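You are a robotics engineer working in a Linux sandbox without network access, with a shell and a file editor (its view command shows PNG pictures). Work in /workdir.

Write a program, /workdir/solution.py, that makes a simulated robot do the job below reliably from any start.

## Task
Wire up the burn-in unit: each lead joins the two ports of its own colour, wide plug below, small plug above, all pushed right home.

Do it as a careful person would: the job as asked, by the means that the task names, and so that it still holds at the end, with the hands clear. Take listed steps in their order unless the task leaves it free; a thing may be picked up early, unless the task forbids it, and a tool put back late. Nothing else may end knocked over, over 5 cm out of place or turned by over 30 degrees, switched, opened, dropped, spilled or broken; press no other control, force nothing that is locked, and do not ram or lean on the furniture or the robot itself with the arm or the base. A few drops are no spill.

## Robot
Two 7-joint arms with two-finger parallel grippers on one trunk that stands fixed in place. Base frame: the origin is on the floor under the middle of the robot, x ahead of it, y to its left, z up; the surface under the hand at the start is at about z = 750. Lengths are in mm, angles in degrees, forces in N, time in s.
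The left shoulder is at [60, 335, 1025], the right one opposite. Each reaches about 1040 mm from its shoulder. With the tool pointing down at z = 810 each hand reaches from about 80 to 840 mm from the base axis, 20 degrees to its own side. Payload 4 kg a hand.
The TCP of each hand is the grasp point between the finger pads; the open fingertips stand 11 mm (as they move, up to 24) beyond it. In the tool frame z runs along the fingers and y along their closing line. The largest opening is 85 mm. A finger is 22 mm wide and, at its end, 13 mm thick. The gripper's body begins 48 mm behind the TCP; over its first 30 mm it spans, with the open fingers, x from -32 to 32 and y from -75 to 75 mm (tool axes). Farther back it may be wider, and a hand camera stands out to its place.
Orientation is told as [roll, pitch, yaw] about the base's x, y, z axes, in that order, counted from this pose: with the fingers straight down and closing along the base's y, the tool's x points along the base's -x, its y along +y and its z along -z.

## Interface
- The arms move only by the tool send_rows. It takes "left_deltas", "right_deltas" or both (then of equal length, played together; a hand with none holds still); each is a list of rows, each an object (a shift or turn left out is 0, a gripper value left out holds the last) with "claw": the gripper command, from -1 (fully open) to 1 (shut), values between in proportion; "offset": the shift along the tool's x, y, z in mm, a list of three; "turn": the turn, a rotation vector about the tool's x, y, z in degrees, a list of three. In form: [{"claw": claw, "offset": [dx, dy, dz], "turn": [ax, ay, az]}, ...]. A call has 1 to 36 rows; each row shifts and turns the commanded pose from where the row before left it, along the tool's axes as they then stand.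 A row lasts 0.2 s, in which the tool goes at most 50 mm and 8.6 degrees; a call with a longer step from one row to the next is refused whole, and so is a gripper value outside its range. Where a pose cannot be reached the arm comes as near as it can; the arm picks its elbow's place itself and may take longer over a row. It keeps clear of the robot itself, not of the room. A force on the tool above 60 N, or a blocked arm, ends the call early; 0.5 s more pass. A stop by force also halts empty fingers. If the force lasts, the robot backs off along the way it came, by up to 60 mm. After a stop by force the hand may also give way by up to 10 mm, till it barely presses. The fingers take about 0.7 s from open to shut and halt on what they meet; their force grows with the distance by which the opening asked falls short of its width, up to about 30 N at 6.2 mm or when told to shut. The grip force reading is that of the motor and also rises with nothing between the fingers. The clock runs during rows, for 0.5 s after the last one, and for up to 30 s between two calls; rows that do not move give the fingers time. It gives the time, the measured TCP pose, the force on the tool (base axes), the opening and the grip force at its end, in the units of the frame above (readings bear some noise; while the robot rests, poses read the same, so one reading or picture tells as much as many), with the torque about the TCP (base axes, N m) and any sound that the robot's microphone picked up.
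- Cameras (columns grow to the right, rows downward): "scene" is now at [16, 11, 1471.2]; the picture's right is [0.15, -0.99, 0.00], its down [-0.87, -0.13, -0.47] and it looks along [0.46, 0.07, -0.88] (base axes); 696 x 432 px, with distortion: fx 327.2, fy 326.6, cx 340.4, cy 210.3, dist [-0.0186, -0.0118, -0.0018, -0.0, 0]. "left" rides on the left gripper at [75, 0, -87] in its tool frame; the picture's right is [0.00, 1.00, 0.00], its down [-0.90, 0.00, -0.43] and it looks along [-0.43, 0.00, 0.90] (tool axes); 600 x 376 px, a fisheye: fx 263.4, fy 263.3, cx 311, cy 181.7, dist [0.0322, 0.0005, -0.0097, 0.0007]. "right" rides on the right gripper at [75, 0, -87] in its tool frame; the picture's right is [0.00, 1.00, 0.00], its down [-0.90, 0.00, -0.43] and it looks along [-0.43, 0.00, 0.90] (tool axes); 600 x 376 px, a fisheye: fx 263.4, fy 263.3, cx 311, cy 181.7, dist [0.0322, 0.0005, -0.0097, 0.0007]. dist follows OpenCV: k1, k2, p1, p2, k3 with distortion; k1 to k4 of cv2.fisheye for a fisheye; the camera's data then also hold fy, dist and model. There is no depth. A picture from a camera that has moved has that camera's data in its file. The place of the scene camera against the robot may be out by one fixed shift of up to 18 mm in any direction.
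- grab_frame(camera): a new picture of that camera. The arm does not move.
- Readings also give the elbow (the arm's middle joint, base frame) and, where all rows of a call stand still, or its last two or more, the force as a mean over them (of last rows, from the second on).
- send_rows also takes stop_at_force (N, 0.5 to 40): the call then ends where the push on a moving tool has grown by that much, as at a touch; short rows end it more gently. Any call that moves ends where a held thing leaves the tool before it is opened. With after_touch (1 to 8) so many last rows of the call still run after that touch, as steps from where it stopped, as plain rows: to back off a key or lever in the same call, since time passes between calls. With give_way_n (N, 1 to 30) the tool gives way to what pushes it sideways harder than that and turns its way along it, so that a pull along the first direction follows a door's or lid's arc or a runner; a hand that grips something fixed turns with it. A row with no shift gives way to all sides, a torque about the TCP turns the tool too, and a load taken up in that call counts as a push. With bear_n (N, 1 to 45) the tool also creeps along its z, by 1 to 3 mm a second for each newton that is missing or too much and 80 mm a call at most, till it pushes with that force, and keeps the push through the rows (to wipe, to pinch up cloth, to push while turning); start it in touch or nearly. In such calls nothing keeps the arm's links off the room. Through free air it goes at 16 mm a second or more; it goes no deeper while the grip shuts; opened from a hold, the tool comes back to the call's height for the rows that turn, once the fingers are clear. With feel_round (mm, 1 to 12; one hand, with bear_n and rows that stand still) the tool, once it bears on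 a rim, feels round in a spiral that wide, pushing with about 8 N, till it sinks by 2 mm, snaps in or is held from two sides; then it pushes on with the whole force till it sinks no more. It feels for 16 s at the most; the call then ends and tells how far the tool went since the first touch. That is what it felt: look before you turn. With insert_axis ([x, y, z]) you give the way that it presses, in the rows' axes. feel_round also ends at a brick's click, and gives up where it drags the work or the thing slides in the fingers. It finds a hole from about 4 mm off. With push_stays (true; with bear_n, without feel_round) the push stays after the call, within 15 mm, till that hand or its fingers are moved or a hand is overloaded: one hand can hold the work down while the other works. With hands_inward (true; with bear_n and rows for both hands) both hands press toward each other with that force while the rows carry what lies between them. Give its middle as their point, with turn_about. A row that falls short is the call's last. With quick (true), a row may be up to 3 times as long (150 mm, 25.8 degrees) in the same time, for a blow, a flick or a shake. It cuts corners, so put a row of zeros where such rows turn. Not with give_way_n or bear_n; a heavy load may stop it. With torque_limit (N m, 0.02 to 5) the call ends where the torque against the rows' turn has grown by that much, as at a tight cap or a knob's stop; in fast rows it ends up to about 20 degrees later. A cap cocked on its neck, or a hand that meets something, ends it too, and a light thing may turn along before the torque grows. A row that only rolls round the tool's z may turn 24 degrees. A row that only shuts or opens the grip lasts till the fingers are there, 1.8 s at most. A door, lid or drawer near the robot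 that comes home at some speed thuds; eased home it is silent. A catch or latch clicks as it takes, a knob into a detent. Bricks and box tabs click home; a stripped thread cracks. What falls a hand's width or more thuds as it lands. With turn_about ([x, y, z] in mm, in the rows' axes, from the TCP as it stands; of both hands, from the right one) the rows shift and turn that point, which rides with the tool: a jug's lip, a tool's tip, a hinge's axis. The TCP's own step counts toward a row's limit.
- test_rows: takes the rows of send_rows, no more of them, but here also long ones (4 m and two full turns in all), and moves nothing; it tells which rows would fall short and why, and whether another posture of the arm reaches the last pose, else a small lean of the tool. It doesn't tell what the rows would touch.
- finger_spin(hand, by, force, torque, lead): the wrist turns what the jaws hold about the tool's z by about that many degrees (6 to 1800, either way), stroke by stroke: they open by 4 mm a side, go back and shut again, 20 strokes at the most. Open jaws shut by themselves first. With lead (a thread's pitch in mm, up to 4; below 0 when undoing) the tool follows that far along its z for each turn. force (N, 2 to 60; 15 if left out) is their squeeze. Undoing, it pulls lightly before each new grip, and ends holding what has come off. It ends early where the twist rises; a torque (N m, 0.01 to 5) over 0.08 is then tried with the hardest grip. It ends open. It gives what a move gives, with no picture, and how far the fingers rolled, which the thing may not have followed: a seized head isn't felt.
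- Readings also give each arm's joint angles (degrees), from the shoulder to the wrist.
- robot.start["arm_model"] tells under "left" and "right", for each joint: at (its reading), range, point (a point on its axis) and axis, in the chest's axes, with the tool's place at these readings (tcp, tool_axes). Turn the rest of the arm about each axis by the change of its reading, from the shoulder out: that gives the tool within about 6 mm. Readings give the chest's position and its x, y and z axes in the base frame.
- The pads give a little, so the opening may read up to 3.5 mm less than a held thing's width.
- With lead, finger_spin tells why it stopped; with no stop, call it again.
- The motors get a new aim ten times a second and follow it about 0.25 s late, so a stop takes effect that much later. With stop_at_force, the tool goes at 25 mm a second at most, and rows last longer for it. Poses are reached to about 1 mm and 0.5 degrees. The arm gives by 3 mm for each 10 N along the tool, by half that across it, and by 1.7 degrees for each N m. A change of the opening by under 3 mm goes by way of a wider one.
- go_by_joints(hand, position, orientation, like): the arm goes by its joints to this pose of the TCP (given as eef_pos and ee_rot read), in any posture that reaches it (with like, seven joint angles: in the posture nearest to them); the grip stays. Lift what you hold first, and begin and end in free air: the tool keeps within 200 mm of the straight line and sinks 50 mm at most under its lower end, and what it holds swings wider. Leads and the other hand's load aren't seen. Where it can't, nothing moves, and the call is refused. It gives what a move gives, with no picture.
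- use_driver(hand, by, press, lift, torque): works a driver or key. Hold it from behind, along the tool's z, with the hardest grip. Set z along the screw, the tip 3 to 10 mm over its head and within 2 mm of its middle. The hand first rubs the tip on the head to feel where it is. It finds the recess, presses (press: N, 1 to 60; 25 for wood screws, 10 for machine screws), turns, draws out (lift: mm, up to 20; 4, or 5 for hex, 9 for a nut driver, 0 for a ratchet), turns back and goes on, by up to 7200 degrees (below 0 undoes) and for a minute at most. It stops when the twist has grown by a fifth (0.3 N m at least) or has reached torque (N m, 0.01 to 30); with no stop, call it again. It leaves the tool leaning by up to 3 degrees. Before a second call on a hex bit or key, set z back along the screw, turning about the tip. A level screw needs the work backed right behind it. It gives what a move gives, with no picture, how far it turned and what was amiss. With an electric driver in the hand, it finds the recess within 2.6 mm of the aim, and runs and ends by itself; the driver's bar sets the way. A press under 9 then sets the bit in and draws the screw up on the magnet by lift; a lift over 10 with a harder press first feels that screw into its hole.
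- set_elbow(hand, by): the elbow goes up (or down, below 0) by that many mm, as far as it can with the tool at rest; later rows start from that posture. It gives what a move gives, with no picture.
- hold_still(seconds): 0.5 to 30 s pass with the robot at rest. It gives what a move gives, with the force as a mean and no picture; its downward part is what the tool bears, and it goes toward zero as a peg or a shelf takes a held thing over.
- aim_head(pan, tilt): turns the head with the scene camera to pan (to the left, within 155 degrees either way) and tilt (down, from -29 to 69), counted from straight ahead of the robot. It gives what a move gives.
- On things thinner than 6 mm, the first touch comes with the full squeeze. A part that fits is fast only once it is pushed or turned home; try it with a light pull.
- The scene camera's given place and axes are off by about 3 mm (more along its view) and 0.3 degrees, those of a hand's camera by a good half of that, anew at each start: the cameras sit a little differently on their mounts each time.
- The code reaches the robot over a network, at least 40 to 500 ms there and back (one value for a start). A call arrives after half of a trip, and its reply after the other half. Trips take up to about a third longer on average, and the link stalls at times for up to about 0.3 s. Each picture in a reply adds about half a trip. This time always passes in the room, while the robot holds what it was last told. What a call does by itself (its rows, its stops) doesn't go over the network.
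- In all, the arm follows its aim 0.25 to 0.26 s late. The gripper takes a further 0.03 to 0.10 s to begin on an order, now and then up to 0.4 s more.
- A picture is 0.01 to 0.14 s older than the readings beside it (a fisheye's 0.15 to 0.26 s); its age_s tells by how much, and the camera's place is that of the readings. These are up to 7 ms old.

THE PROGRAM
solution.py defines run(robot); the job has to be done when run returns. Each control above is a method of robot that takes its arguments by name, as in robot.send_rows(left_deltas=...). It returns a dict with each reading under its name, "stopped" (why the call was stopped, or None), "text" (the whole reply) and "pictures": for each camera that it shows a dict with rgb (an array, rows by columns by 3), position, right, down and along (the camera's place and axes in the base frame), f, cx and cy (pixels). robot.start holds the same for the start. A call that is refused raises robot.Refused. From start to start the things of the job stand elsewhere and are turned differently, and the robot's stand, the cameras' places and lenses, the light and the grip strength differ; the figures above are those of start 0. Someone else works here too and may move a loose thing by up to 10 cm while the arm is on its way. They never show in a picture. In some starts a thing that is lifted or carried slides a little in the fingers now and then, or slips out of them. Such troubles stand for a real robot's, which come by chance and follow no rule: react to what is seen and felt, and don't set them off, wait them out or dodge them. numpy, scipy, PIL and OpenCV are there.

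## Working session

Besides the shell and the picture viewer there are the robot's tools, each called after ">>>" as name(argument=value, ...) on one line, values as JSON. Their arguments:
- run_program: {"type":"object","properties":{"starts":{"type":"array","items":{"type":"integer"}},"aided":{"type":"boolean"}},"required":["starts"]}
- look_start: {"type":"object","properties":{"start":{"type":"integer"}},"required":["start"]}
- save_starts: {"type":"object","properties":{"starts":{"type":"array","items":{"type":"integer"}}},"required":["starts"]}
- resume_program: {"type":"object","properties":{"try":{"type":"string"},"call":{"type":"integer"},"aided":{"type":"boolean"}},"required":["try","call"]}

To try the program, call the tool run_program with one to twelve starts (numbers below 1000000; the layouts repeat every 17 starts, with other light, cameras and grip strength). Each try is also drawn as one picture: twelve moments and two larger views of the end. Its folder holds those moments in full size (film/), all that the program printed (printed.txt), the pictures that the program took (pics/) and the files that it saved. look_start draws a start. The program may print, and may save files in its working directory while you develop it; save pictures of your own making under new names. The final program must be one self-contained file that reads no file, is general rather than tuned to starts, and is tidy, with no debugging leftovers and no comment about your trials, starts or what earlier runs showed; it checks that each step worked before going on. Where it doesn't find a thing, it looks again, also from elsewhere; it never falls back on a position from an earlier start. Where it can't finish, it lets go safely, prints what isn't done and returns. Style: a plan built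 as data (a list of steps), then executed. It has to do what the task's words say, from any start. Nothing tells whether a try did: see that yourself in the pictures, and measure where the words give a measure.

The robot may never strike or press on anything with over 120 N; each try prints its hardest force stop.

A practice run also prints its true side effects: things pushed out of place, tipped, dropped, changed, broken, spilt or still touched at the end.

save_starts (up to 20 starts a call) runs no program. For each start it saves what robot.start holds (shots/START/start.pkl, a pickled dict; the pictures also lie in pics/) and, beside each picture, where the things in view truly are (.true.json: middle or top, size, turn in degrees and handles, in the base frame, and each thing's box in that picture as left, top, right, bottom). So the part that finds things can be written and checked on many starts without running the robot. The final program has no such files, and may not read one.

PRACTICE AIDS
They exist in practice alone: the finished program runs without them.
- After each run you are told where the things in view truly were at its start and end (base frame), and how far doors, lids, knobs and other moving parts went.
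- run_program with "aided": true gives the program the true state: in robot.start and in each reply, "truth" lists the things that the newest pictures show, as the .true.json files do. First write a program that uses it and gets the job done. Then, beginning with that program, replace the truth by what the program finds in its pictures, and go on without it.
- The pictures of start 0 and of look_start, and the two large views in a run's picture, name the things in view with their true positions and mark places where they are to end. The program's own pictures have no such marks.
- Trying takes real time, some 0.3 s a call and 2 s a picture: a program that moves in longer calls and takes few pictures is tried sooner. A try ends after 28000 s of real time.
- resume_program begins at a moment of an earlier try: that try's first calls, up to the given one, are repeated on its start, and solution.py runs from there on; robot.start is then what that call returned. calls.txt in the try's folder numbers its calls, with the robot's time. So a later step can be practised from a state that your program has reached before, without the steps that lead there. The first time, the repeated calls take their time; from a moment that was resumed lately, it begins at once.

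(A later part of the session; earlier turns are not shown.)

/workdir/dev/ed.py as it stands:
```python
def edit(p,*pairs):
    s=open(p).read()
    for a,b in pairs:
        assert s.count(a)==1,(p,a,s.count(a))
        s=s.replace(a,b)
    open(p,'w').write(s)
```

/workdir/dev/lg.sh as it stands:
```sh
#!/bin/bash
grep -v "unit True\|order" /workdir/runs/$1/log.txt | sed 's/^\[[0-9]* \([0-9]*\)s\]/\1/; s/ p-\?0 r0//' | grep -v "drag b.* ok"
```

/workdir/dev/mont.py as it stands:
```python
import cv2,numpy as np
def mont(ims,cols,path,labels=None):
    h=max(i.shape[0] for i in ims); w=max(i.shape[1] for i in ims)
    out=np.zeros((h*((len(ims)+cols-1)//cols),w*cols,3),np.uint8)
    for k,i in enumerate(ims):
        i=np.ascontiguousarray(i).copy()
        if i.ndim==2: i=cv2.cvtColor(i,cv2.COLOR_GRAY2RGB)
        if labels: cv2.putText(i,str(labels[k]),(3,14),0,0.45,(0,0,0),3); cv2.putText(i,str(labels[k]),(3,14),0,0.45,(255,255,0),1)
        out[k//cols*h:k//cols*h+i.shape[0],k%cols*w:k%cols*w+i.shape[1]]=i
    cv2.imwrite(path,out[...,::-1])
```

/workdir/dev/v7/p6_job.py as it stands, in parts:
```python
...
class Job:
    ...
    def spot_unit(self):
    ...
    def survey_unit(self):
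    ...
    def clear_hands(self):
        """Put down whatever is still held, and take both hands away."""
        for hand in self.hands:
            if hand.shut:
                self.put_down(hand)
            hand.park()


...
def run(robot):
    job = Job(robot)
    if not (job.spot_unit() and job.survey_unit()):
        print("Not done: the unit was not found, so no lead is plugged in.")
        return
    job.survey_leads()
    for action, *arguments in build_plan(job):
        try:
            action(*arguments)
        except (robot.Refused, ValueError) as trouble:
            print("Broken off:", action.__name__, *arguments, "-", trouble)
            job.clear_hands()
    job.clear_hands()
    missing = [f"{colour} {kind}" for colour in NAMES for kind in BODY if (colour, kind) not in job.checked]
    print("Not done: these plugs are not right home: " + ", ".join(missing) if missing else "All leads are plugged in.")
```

```bash
cd /workdir; cat dev/p3_plug.py dev/p3_cable.py
```

```text
# ---------------------------------------------------------------- the plugs

@dataclass
class Plug:
    """A plug's body: its middle, and axes with x towards the tip and y across its width."""
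    colour: str
    kind: str
    centre: np.ndarray
    axes: np.ndarray
    score: float = 0.0

    @property
    def yaw(self):
        return heading(self.axes[:, 0])

    @property
    def pitch(self):
        return -float(np.degrees(np.arcsin(self.axes[2, 0])))

    @property
    def roll(self):
        return float(np.degrees(np.arctan2(self.axes[2, 1], self.axes[2, 2])) + 90.0) % 180.0 - 90.0

    @property
    def on_edge(self):
        return abs(self.roll) > 45.0

    @property
    def key(self):
        return self.colour, self.kind

    def point(self, local):
        return self.centre + np.asarray(local, float) @ self.axes.T


def plug_template(length, width, shell):
    """Points of a plug seen from above: where its colour must show, must not, and where metal is."""
    half = length / 2
    body = grid(np.linspace(1.5 - half, half - 1.5, 7), np.linspace(1.3 - width / 2, width / 2 - 1.3, 4))
    tail = grid(-half - np.array([2.0, 4.0, 6.0, 8.0, 10.0, 13.0]), [0.0])
    sides = grid(np.linspace(1.5 - half, half - 1.5, 6), [-width / 2 - 1.7, width / 2 + 1.7])
    ends = np.concatenate([grid([-half - 3, -half - 7], [-5.5, 5.5]).reshape(-1, 2),
                           grid([half + shell + 3, half + shell + 6], [-1.5, 1.5]).reshape(-1, 2)])
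    metal = grid([half + 2.5, half + shell - 2], [-2.0, 0.0, 2.0])
    ahead = grid(half + shell + np.array([6.0, 10.0, 14.0]), [-3.0, 0.0, 3.0])
    behind = grid(-half - np.array([6.0, 12.0, 18.0]), [-4.0, 4.0])
    return [part.reshape(-1, 2) for part in (body, tail, sides, ends, metal, ahead, behind)]


def spot_plugs(views, colour, area, allowed, heights):
    """Rough poses of whatever looks like a plug of this colour at the area's allowed points, best first."""
    index = NAMES.index(colour)
    own = [np.where(v.open_sight, np.where(v.classes == index, 1.0, 0.35 * (v.classes != BARE)), np.nan) for v in views]
    grey = [np.where(v.open_sight, (v.classes >= NAMES.index("white")) & (v.classes != BARE), np.nan) for v in views]

    def evidence(images, points):
        values = np.array([v.sample(image, points, np.nan) for v, image in zip(views, images)])
        known = np.isfinite(values)
        mean = np.where(known, values, 0.0).sum(0) / np.maximum(known.sum(0), 1)
        return 0.5 * (mean + np.minimum(mean, np.where(known, values, 1.0).min(0)))

    disc = cv2.getStructuringElement(cv2.MORPH_ELLIPSE, (5, 5)).astype(np.float32)
    layers = np.array([cv2.filter2D(evidence(own, area + h * UP), -1, disc / disc.sum()) for h in heights])
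    layers = np.array([cv2.GaussianBlur(layer, (0, 0), 1.5) - 0.0008 * h for layer, h in zip(layers, heights)])
    blobs = layers.max(0) * allowed
    peaks = np.argwhere((blobs == maximum_filter(blobs, 7)) & (blobs > 0.48))
    peaks = sorted(map(tuple, peaks), key=lambda at: -blobs[at])[:12]

    yaws = np.arange(-180.0, 180.0, 7.5)
    spins = np.array([turn(yaw)[:2, :2] for yaw in yaws])
    shifts = grid(np.arange(-7, 7.1, 2), np.arange(-3, 3.1, 1.0)).reshape(-1, 2)
    patch = grid(np.arange(-45.0, 45.1, 0.5), np.arange(-45.0, 45.1, 0.5), [0.0])[:, :, 0]
    found = []
    for at in peaks:
        seed = area[at] + heights[layers[(slice(None), *at)].argmax()] * UP
        colours, metals = evidence(own, seed + patch), evidence(grey, seed + patch)
        for kind, roll in (("wide", 0), ("small", 0), ("wide", 90), ("small", 90)):
            parts = plug_template(BODY[kind][0], BODY[kind][2 if roll else 1], SHELL[kind][0])
            means = []
            for part, image in zip(parts, (colours, colours, colours, colours, metals, colours, colours)):
                xy = np.einsum("yij,spj->yspi", spins, shifts[:, None] + part)
                i, j = np.moveaxis(np.rint(2 * xy + 90).astype(int), -1, 0)
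                means.append(image[i, j].mean(-1))
            score = 1.3 * means[0] + 0.45 * means[1] - 0.8 * means[2] - 0.6 * means[3] + 0.25 * means[4] - 1.0
            score -= 2.0 * (np.maximum(means[5], means[6] - 0.1) - 0.6).clip(0)  # tape goes on where a plug ends
            y, s = np.unravel_index(score.argmax(), score.shape)
            centre = seed + np.append(spins[y] @ shifts[s], 0.0)
            found.append(Plug(colour, kind, centre, turn(yaws[y], 0.0, roll), score.max() - 0.12 * bool(roll)))
    return sorted((plug for plug in found if plug.score > 0.2), key=lambda plug: -plug.score)


BOX_CORNERS = grid([-0.5, 0.5], [-0.5, 0.5], [-0.5, 0.5]).reshape(8, 3)
BOX_FACES = np.array([[0, 1, 3, 2], [4, 6, 7, 5], [0, 4, 5, 1], [2, 3, 7, 6], [0, 2, 6, 4], [1, 5, 7, 3]])


def quad_cover(quads, pixels, blur):
    """How much of each pixel each quadrangle covers; those that face away cover nothing."""
    edges = np.roll(quads, -1, 1) - quads
    normals = edges[..., ::-1] * [1.0, -1.0] / (np.linalg.norm(edges, axis=2, keepdims=True) + 1e-9)
    inside = expit((normals @ pixels.T - (normals * quads).sum(-1, keepdims=True)) / blur)
    return (inside[:, 0] + inside[:, 2] - 1).clip(0) * (inside[:, 1] + inside[:, 3] - 1).clip(0)


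def plug_outline(plug, view, swell=0.0):
    """The faces of body, shell and strain relief that the view shows, as pixel quadrangles."""
    body, shell = BODY[plug.kind] + swell, SHELL[plug.kind]
    eye = (view.centre - plug.centre) @ plug.axes
    facing = BOX_FACES[[0, 2, 4] + (eye > 0)]
    across = np.cross(eye, [1.0, 0.0, 0.0])
    across /= np.linalg.norm(across)
    root, end = np.array([-body[0] / 2, 0, 0]), np.array([-body[0] / 2 - RELIEF_LENGTH, 0, 0])
    relief = [root + 2.6 * across, end + 2.0 * across, end - 2.0 * across, root - 2.6 * across]
    quads = np.concatenate([(BOX_CORNERS * body)[facing],
                            (BOX_CORNERS * shell + [(body[0] + shell[0]) / 2, 0, 0])[facing], [relief]])
    return view.project(plug.point(quads))


def fit_plug(guesses, views):
    """Fit each guess to the views' pixels; the best fit, scored by the share of pixels it explains."""
    index = NAMES.index(guesses[0].colour)
    along_mat = np.outer(MAT, MAT) / (MAT @ MAT)
    whiten = np.eye(3) - 0.55 * along_mat
    crops = []
    for view in views:
        region = np.zeros(view.classes.shape, np.uint8)
        for guess in guesses:
            cv2.fillConvexPoly(region, cv2.convexHull(plug_outline(guess, view).reshape(-1, 2).astype(np.int32)), 1)
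        region = (cv2.dilate(region, np.ones((7, 7))) > 0) & view.open_sight
        foreign = cv2.morphologyEx(((view.classes < NAMES.index("white")) & (view.classes != index)).astype(np.uint8),
                                   cv2.MORPH_OPEN, np.ones((2, 2)))
        region &= cv2.dilate(foreign, np.ones((3, 3))) == 0
        own = region & (view.classes == index)
        if own.sum() > 30:
            behind = region & (view.classes == BARE)
            behind = behind if behind.sum() > 30 else region & ~own
            crops.append((view, np.argwhere(region)[:, ::-1].astype(float), view.balanced[region] @ whiten,
                          np.median(view.balanced[own], 0) @ whiten, np.median(view.balanced[behind], 0) @ whiten))
    if not crops:
        return None
    metal = np.full(3, 120.0) @ whiten

    def errors(plug, x):
        out = []
        for (view, pixels, seen, own, behind), shift in zip(crops, x[9:].reshape(-1, 2)):
            cover = quad_cover(plug_outline(plug, view, x[6:9] - 0.4) + shift, pixels, 0.42)
            body = cover[:3].sum(0).clip(0, 1)
            relief = cover[6] * (1 - cover[1:3].sum(0).clip(0, 1))
            shell = cover[3:6].sum(0).clip(0, 1) * (1 - body)
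            cover[0] *= 1 - relief
            bare = (1 - cover[:3].sum(0) - relief - shell).clip(0)
            shares = np.stack([*cover[:3], relief, shell, bare])
            tints = np.array([own, own, own, own, metal, behind])
            normal = (shares @ shares.T) * (tints @ tints.T)
            ridge = 3.0 * np.diag((tints * tints).sum(1))
            shades = np.linalg.solve(normal + ridge, ((shares @ seen) * tints).sum(1) + ridge.diagonal() * 0.85)
            shades = shades.clip([0.3, 0.3, 0.3, 0.6, 0.3, 0.6], [1.4, 1.4, 1.4, 1.4, 2.2, 1.4])
            miss = (seen - shares.T @ (shades[:, None] * tints)) / (0.22 * np.linalg.norm(own - behind) + 4.0)
            size = (miss * miss).sum(1, keepdims=True)
            out.append(miss / np.sqrt(1 + size))
        return np.concatenate(out)

    def moved(guess, x):
        return Plug(guess.colour, guess.kind, guess.centre + guess.axes @ x[:3],
                    guess.axes @ Rotation.from_rotvec(x[3:6], degrees=True).as_matrix())

    fits = []
    spread = np.array([4.0, 4.0, 4.0, 4.0, 3.0, 10.0, 0.4, 0.4, 0.4] + [0.25] * 2 * len(crops))
    for guess in guesses:
        x = least_squares(lambda x: np.append(errors(moved(guess, x), x), 0.5 * x / spread),
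                          np.zeros(len(spread)), x_scale=spread, method="lm", max_nfev=12 * len(spread), ftol=1e-3).x
        plug = moved(guess, x)
        plug.score = 1.0 - (errors(plug, x) ** 2).sum(1).mean()
        fits.append(plug)
    return max(fits, key=lambda plug: plug.score)


def lay_flat(plug):
    """Take a plug that is all but flat on the table as lying flat on it."""
    rest = TABLE_Z + BODY[plug.kind][2] / 2
    if plug.centre[2] < rest + 1.8 and abs(plug.pitch) < 7.0 and abs(plug.roll) < 15.0:
        return Plug(plug.colour, plug.kind, np.append(plug.centre[:2], rest), turn(plug.yaw), plug.score)
    return plug


def nearest_colour(rgb):
    """The index of the lead colour, or BARE for the mat, of which each of these colours is most nearly a shade."""
    colours = np.array([*COLOURS.values(), MAT])
    shades = (rgb @ colours.T / (colours * colours).sum(1)).clip(0.45, 1.2)
    return np.linalg.norm(rgb[..., None, :] - shades[..., None] * colours, axis=-1).argmin(-1)


def measure_seat(views, home):
    """How far a plug's rear stands out from its place when right home; infinite if none is seen there."""
    step = 0.25
    length, width, height = BODY[home.kind]
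    outs, sides = np.arange(-3.0, 11.1, step), np.arange(-6.0, 6.1, step)
    shifts = grid(-outs, sides, [0.0])
    corner = np.array([[-length / 2, y, 0.0] for y in np.linspace(3.5, width / 2 - 1.0, 3)])
    flank = np.array([[x - length / 2, width / 2, 0.0] for x in (1.5, 3.0, 4.5, 6.0)])
    strengths = []
    for view in views:
        eye = (view.centre - home.centre) @ home.axes
        edges = []
        for points, outward in ((corner, [-1, 0, 0]), (flank, [0, 1, 0])):
            for mirror in ([1, 1, 1], [1, -1, 1]):
                edge, normal = points * mirror, np.multiply(outward, mirror)
                edge = shifts + edge + height / 2 * UP * np.sign((edge[0] - eye) @ normal)
                inside, outside = (view.sample(view.balanced, home.point(edge + gap * normal)) for gap in (-0.9, 0.9))
                own = nearest_colour(inside) == NAMES.index(home.colour)
                edges.append((np.linalg.norm(inside - outside, axis=-1).clip(0, 120) * own).mean(-1))
        strengths.append(edges)
    edges = np.max(strengths, 0)
    score = np.sqrt(edges).sum(0)
    i, j = np.unravel_index(score.argmax(), score.shape)
    return outs[i] if np.sort(edges[:, i, j])[1] > 15.0 else np.inf


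# ---------------------------------------------------------------- the cables

CELL, STRIDE = 1.5, 4.0


class Chart:
    """What lies around a place: the last view gives the colours, the others give the heights."""

    def __init__(self, views, unit, middle, half):
        self.eye = views[-1].centre
        steps = np.arange(-half, half, CELL)
        self.corner = np.array([middle[0] - half, middle[1] - half, TABLE_Z])
        plane = [middle[0], middle[1], TABLE_Z] + grid(steps, steps, [0.0])[:, :, 0]
        self.shares = np.array([views[-1].sample(strand, plane) for strand in views[-1].strands])
        self.shares[NAMES.index("black")] = (1.25 * self.shares[NAMES.index("black")] - 0.25).clip(0)
        self.heights = self.match_heights(views, plane)

        marked = self.shares.sum(0) > 0.4
        covered = views[-1].sample((views[-1].classes != BARE) & views[-1].open_sight, plane) > 0.5
        big = cv2.morphologyEx(covered.astype(np.uint8), cv2.MORPH_OPEN, np.ones((15, 15))) > 0
        thick = cv2.morphologyEx(marked.astype(np.uint8), cv2.MORPH_OPEN, np.ones((5, 5))) > 0
        points = self.lifted(plane, np.where(big, 8.0, self.heights))
        x, y, z = np.moveaxis(unit.local(points), -1, 0)
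        keep = (marked | big) & ~(thick & (z < 2.5)) & ((x < -6.0) | (np.abs(y) > UNIT_HALF_WIDTH + 20.0))
        self.points = points[keep]
        self.colours = np.where(big, OTHER, self.shares.argmax(0))[keep]
        self.bulky = (thick | big)[keep]

    def lifted(self, points, heights):
        """Points of the table, moved up their lines of sight to these heights."""
        return points + (self.eye - points) * (np.asarray(heights) / (self.eye[2] - TABLE_Z))[..., None]

    def match_heights(self, views, plane):
        levels = np.concatenate([np.arange(0.0, 12.0, 2.0), np.arange(12.0, 100.0, 3.5)])
        wanted = views[-1].sample(views[-1].ink, plane)
        size = np.abs(wanted).sum(-1)
        costs = []
        for level in levels:
            points, cost = self.lifted(plane, level), np.zeros_like(size)
            for view in views[:-1]:
                seen = view.sample(np.where(view.open_sight[..., None], view.ink, np.nan), points, np.nan)
                miss = np.minimum(np.abs(seen - wanted).sum(-1), size)
                cost += np.where(np.isnan(miss), 0.6 * size, miss)
            costs.append(cv2.GaussianBlur(cost + size * (0.002 * abs(level - 2.0)), (0, 0), 1.8))
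        return levels[np.argmin(costs, 0)]

    def at(self, image, points):
        cells = np.moveaxis((points - self.corner)[..., :2] / CELL, -1, 0)
        return map_coordinates(image, cells, order=1)

    def likeness(self, colour, cable):
        """How much of the colour there is along a run of cable."""
        return self.at(self.shares[NAMES.index(colour)], cable).clip(0.0, 0.5).sum()

    def trace(self, plug, length):
        """The plug's cable, as points STRIDE apart from the back of its body, as far as it can be followed."""
        own = cv2.GaussianBlur(self.shares[NAMES.index(plug.colour)], (0, 0), 0.6)
        evidence = np.maximum(np.tanh(2.5 * own), 0.45 * np.tanh(2.5 * self.shares.sum(0)))
        root, tail = (self.eye + (point - self.eye) * (self.eye[2] - TABLE_Z) / (self.eye[2] - point[2])
                      for point in plug.point([[-BODY[plug.kind][0] / 2 - back, 0.0, 0.0] for back in (0.0, 10.0)]))
        bends = np.radians([-28.0, -17.0, -8.0, 0.0, 8.0, 17.0, 28.0])
        paths, angles, scores = root[None, None], np.radians([heading(tail - root)]), np.zeros(1)
        for _ in range(int(length / STRIDE)):
            angles = (angles[:, None] + bends).ravel()
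            steps = STRIDE * np.stack([np.cos(angles), np.sin(angles), 0 * angles], 1)
            ends = np.repeat(paths[:, -1], len(bends), 0) + steps
            scores = ((scores[:, None] - 2.0 * bends ** 2).ravel()
                      + 0.5 * (self.at(evidence, ends) + self.at(evidence, ends - steps / 2)))
            order = np.argsort(-scores)
            states = np.rint(np.column_stack([ends[order, :2] / 1.5, angles[order] / 0.2]))
            best = order[np.sort(np.unique(states, axis=0, return_index=True)[1])[:300]]
            paths = np.concatenate([paths[best // len(bends)], ends[best, None]], 1)
            angles, scores = angles[best], scores[best]
        found = self.at(own, paths[0]) > 0.2
        found[:3] = True
        steps = np.flatnonzero(found)
        last = steps[np.argmax(np.append(np.diff(steps), 99) > 9)]
        heights = np.interp(np.arange(last + 1), steps, self.at(self.heights, paths[0][steps]))
        return self.lifted(paths[0][:last + 1], median_filter(heights, 5, mode="nearest").clip(CABLE / 2))
```

```bash
cd /workdir; grep -c thud runs/03[124]_*/moves.txt | grep -v ":0"; grep -c "left the tool" runs/03[124]_*/log.txt | grep -v ":0"; sed -n 1,60p dev/show.py; ls runs/034_start105 | head -30; dev/lg.sh 034_start116 | sed -n '/^1130/,/^2840/p' | cut -c1-150
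```

```text
runs/032_start92/moves.txt:1
runs/032_start94/moves.txt:1
runs/034_start106/moves.txt:1
runs/031_start82/log.txt:1
runs/032_start92/log.txt:1
runs/032_start94/log.txt:1
runs/032_start99/log.txt:1
runs/034_start101/log.txt:1
"""show.py RUN n n n ... : first close view of each examine, unit at the top, with the fitted plugs"""
import sys,pickle; sys.path.insert(0,'dev')
exec(''.join(open(f'dev/{f}.py').read() for f in ('p1_head','p2_cal','p3_plug','p3_cable','p4_grip')))
from mont import *
def load(run,n):
    d=pickle.load(open(f'runs/{run}/ex{int(n):02d}.pkl','rb'))
    d['V']=[View(p,f) for p,f in d['views']]; d['U']=Unit(*d['unit']); d['P']=[Plug(**p) for p in d['plugs']]
    return d
if __name__=='__main__':
    ims=[];labs=[];run=None
    for a in sys.argv[1:]:
        if '_' in a: run=a; continue
        k=0
        if '.' in a: a,k=a.split('.'); k=int(k)
        d=load(run,a); v=d['V'][k]; im=v.rgb.copy()
        for p in d['P']: cv2.circle(im,tuple(v.project(p.point([16,0,0])).astype(int)),2,(255,0,255),-1)
        c=int(np.clip(v.project(d['point'])[0],160,440))
        ims.append(cv2.resize(im[:240,c-160:c+160][::-1,::-1],None,fx=1.25,fy=1.25,interpolation=cv2.INTER_CUBIC)); labs.append(f"{run[4:]} {a} {d['colour']}")
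    mont(ims,min(3,len(ims)),'v/a.png',labs)
calls.txt
ck1012_0.pkl
ck1012_1.pkl
ck1019_0.pkl
ck1019_1.pkl
ck1023_0.pkl
ck1023_1.pkl
ck1028_0.pkl
ck1028_1.pkl
ex01.pkl
ex02.pkl
ex03.pkl
ex04.pkl
ex05.pkl
ex06.pkl
ex07.pkl
ex08.pkl
ex09.pkl
ex10.pkl
ex11.pkl
ex12.pkl
ex13.pkl
ex14.pkl
ex15.pkl
ex16.pkl
ex17.pkl
ex18.pkl
ex19.pkl
ex20.pkl
ex21.pkl
1130     ! r []    (-242,-82,25) (-0,0,1)
1130     SNAG (-242,-82,25) (-0,0,1) w1.6
1216 ex19 ora w (-194,49,4) y23 | r lay b13 sl-30 c2.4 >(-150,-315) h70 C2.4 ok w16.7
1303 ex22 ora s (-94,-101,5) y-108 p4 r-80 NO MOVE 1 1.7
1342 ex22 ora s (-94,-101,5) y-108 p4 r-80 | l STRETCH b42 c0.5 >(-75,270) h100 C1.6 ok w1.7
1347     ! l []    (-75,-62,86) (3,1,-3)
1347     SNAG (-75,-62,86) (3,1,-3) w1.7
1405 ex23 orange (-136,-119,5) nothing
1442 ex24 ora s (-69,-51,30) y-158 p11 r89 | l HANDOVER b-14 z22 c1.3 ok w2.0
1505 ex25 ora s (-98,-101,11) y-108 p6 r-83 NO MOVE 1 1.7
1527 ex25 ora s (-98,-101,11) y-108 p6 r-83 | r STRETCH b9 z4 c0.8 >(-75,270) h100 C1.5 FAIL w0.5
1574 ex26 ora s (-74,-49,20) y-174 p19 r89 | l HANDOVER b-14 z9 c1.0 FAIL w0.2
1630 ex27 orange (-55,-49,5) nothing
1713 ex28 ora s (-72,-49,6) y179 p6 r80 | l HANDOVER b-14 z4 c1.0 FAIL w0.2
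1770 ex29 ora s (-19,-51,6) y1 p1 r4 NO MOVE 0 1.7
1782     ! r []    (-76,-52,27) (-0,-0,1)
1784     ! r []    (-76,-52,27) (-0,-1,2)
1785 ex29 ora s (-19,-51,6) y1 p1 r4 | r STRETCH b58 c0.7 >(-75,270) h100 C1.9 ok w2.1
1789     ! r []    (-78,-51,80) (2,1,-2)
1789     SNAG (-78,-51,80) (2,1,-2) w2.0
1843 ex30 orange (-7,-41,5) nothing
1850 ex31 orange (-95,-108,5) nothing
1901 ex32 orange (-43,-49,5) nothing
1930     ! l ['heard: pop']  (-76,-38,28) (1,1,5)
1936 ex33 ora s (-89,-80,9) y74 p-0 r71 | l HANDOVER b-14 sl30 c0.8 FAIL w-1.0
1989     UNPLUG orange wide True left out w0.3
2041 ex34 ora w (-28,-55,13) y21 p1 r5 | r lay b9 z10 c1.2 >(-90,225) h-80 C1.2 ok w15.9
2154 ex35 ora s (-83,208,3) y66 | r plug b4 sl-18 c0.5 ok w12.5
2233 ex37 blue (-125,-141,5) nothing
2240 ex38 blue (-274,-71,5) nothing
2270 NOT FOUND blue wide
2299 ex39 blu s (-170,-233,3) y-50 | r lay b4 c0.0 >(-210,-180) h60 C1.1 ok w12.4
2395 ex40 blu w (-221,-182,4) y-96 | l plug b4 c0.0 ok w15.7
2463 ex41 yel w (-272,-400,4) y180 NO MOVE 0 
2474 ex42 yel s (-271,-400,6) y-180 p2 r-5 NO MOVE 0 
2498     ! r []    (-98,-94,28) (2,-0,2)
2499     ! r []    (-98,-94,28) (1,-1,1)
2505 ex0 yel w (-108,-174,2) y-80 sc0.00 | r LIFT b84 c0.7 >(-105,-315) h110 C3.3 FAIL w0.0
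2505     SHAKE OUT yellow True
2572 ex46 yellow (-200,-397,5) nothing
2580 ex47 yellow (-51,-398,5) nothing
2605     ! r []    (-119,-182,25) (-0,-0,1)
2609 ex43 yel w (-117,-173,4) y-101 | r lay b4 sl36 c3.0 >(-210,-180) h60 C3.1 FAIL w-1.0
2678 ex49 yel w (-118,-172,4) y-100 | r lay b4 sl30 c2.3 >(-210,-180) h60 C2.3 ok w16.0
2779 ex51 yel s (-256,-189,5) y-150 p3 r-1 | l plug b4 c0.6 ok w12.3
2840 FORCED black
```

```bash
cd /workdir; python3 - <<'E'
import sys; sys.path.insert(0,'dev')
from ed import edit
edit('dev/p6_job.py',('''    if not (job.spot_unit() and job.survey_unit()):
        print(''','''    if not (job.spot_unit() and job.survey_unit()):
        job.clear_hands()
        print('''))
E
dev/build.sh; wc -l solution.py; awk 'length>120{print FNR": "length}' solution.py; python3 - <<'E'
import ast,re
src=open('/workdir/solution.py').read(); t=ast.parse(src)
names=set()
for n in ast.walk(t):
    if isinstance(n,(ast.FunctionDef,ast.ClassDef)): names.add(n.name)
    elif isinstance(n,ast.Name) and isinstance(n.ctx,ast.Store): names.add(n.id)
    elif isinstance(n,ast.Attribute) and isinstance(n.ctx,ast.Store): names.add(n.attr)
    elif isinstance(n,ast.alias): names.add((n.asname or n.name))
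    elif isinstance(n,ast.arg): names.add(n.arg)
print('used once:',[n for n in names if len(re.findall(r'\b%s\b'%re.escape(n),src))<2])
# locals stored but never read
for f in ast.walk(t):
    if isinstance(f,ast.FunctionDef):
        st={n.id for n in ast.walk(f) if isinstance(n,ast.Name) and isinstance(n.ctx,ast.Store)}|{a.arg for a in f.args.args}
        ld={n.id for n in ast.walk(f) if isinstance(n,ast.Name) and isinstance(n.ctx,ast.Load)}
        u=st-ld-{'_','self'}
        if u: print(f.name,u)
E
grep -nE "open\(|pickle|truth|debug|_log|TODO|trial|start [0-9]" solution.py; grep -n "print(" solution.py; grep -n "#" solution.py | grep -v -- "----"; mkdir -p dev/v8; cp dev/p*.py solution.py dev/v8/; md5sum solution.py
```

```text
1701 solution.py
used once: []
1690:        print("Not done: the unit was not found, so no lead is plugged in.")
1697:            print("Broken off:", action.__name__, *arguments, "-", trouble)
1701:    print("Not done: these plugs are not right home: " + ", ".join(missing) if missing else "All leads are plugged in.")
30:HUES = {  # middle, half range, least saturation
37:# The unit, in its own frame: x into it, y to the left, z up from the table.
43:AREA_X, AREA_Y = (-282.0, 100.0), (-418.0, 400.0)  # the part of the bench that the leads lie on
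46:# The plugs, as length, width and height.
50:CABLE, CABLE_LENGTH = 3.2, 355.0  # its thickness, and its length from body to body
404:            score -= 2.0 * (np.maximum(means[5], means[6] - 0.1) - 0.6).clip(0)  # tape goes on where a plug ends
704:HAND_POINTS = np.concatenate([  # fingers, knuckles, body and camera, in the tool frame
717:    behind: float  # how far along the lead it is behind the plug's middle
718:    forward: float  # the heading of what it holds, towards that plug's tip
868:POSTURE = [-35.0, 42.0, -70.0, 105.0, -135.0, -65.0, -60.0]  # elbow out, the wrist free to turn either way
871:SPAN = (242.0, 722.0)  # how near to its shoulder a wrist gets, and how far from it
1006:LOOPS_X, WAITING_X = -140.0, -168.0  # how far out the plugged leads hang, and where the others wait
1007:BRINK_X = -250.0  # a lead with its plugs farther out may slide off the bench
1010:VANTAGES = ((-135.0, 0.0, 225.0), (-105.0, 35.0, 200.0))  # from where the bench is looked at, at each station
1014:SKIM = 12.0  # fingers raised by this much clear what lies on the table
1040:    spot: np.ndarray = None  # where this leaves a plug lying
1041:    ending: str = "put down"  # or "plug in", or "hand across" and then plug in
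1052:        self.views = {}  # the view from each station, as long as nothing has been moved
1053:        self.whereabouts = {}  # about where along the unit each lead's loose plugs lie
1054:        self.row = []  # the colours of the leads from right to left
1056:        self.tried = {colour: [] for colour in NAMES}  # where a lead has been gripped and laid
1060:        self.felt_on_edge = {}  # for plugs that lay otherwise than they looked
1061:        self.misses = Counter()  # how often a plug did not go in from where it lies
1092:    # -- getting to know the scene
1164:    # -- finding a plug
1235:    # -- planning a move
1362:    # -- handling a lead
1590:    # -- the steps of the plan
e211ac0a49a9236f0f9538f4154e6ee3  solution.py
```

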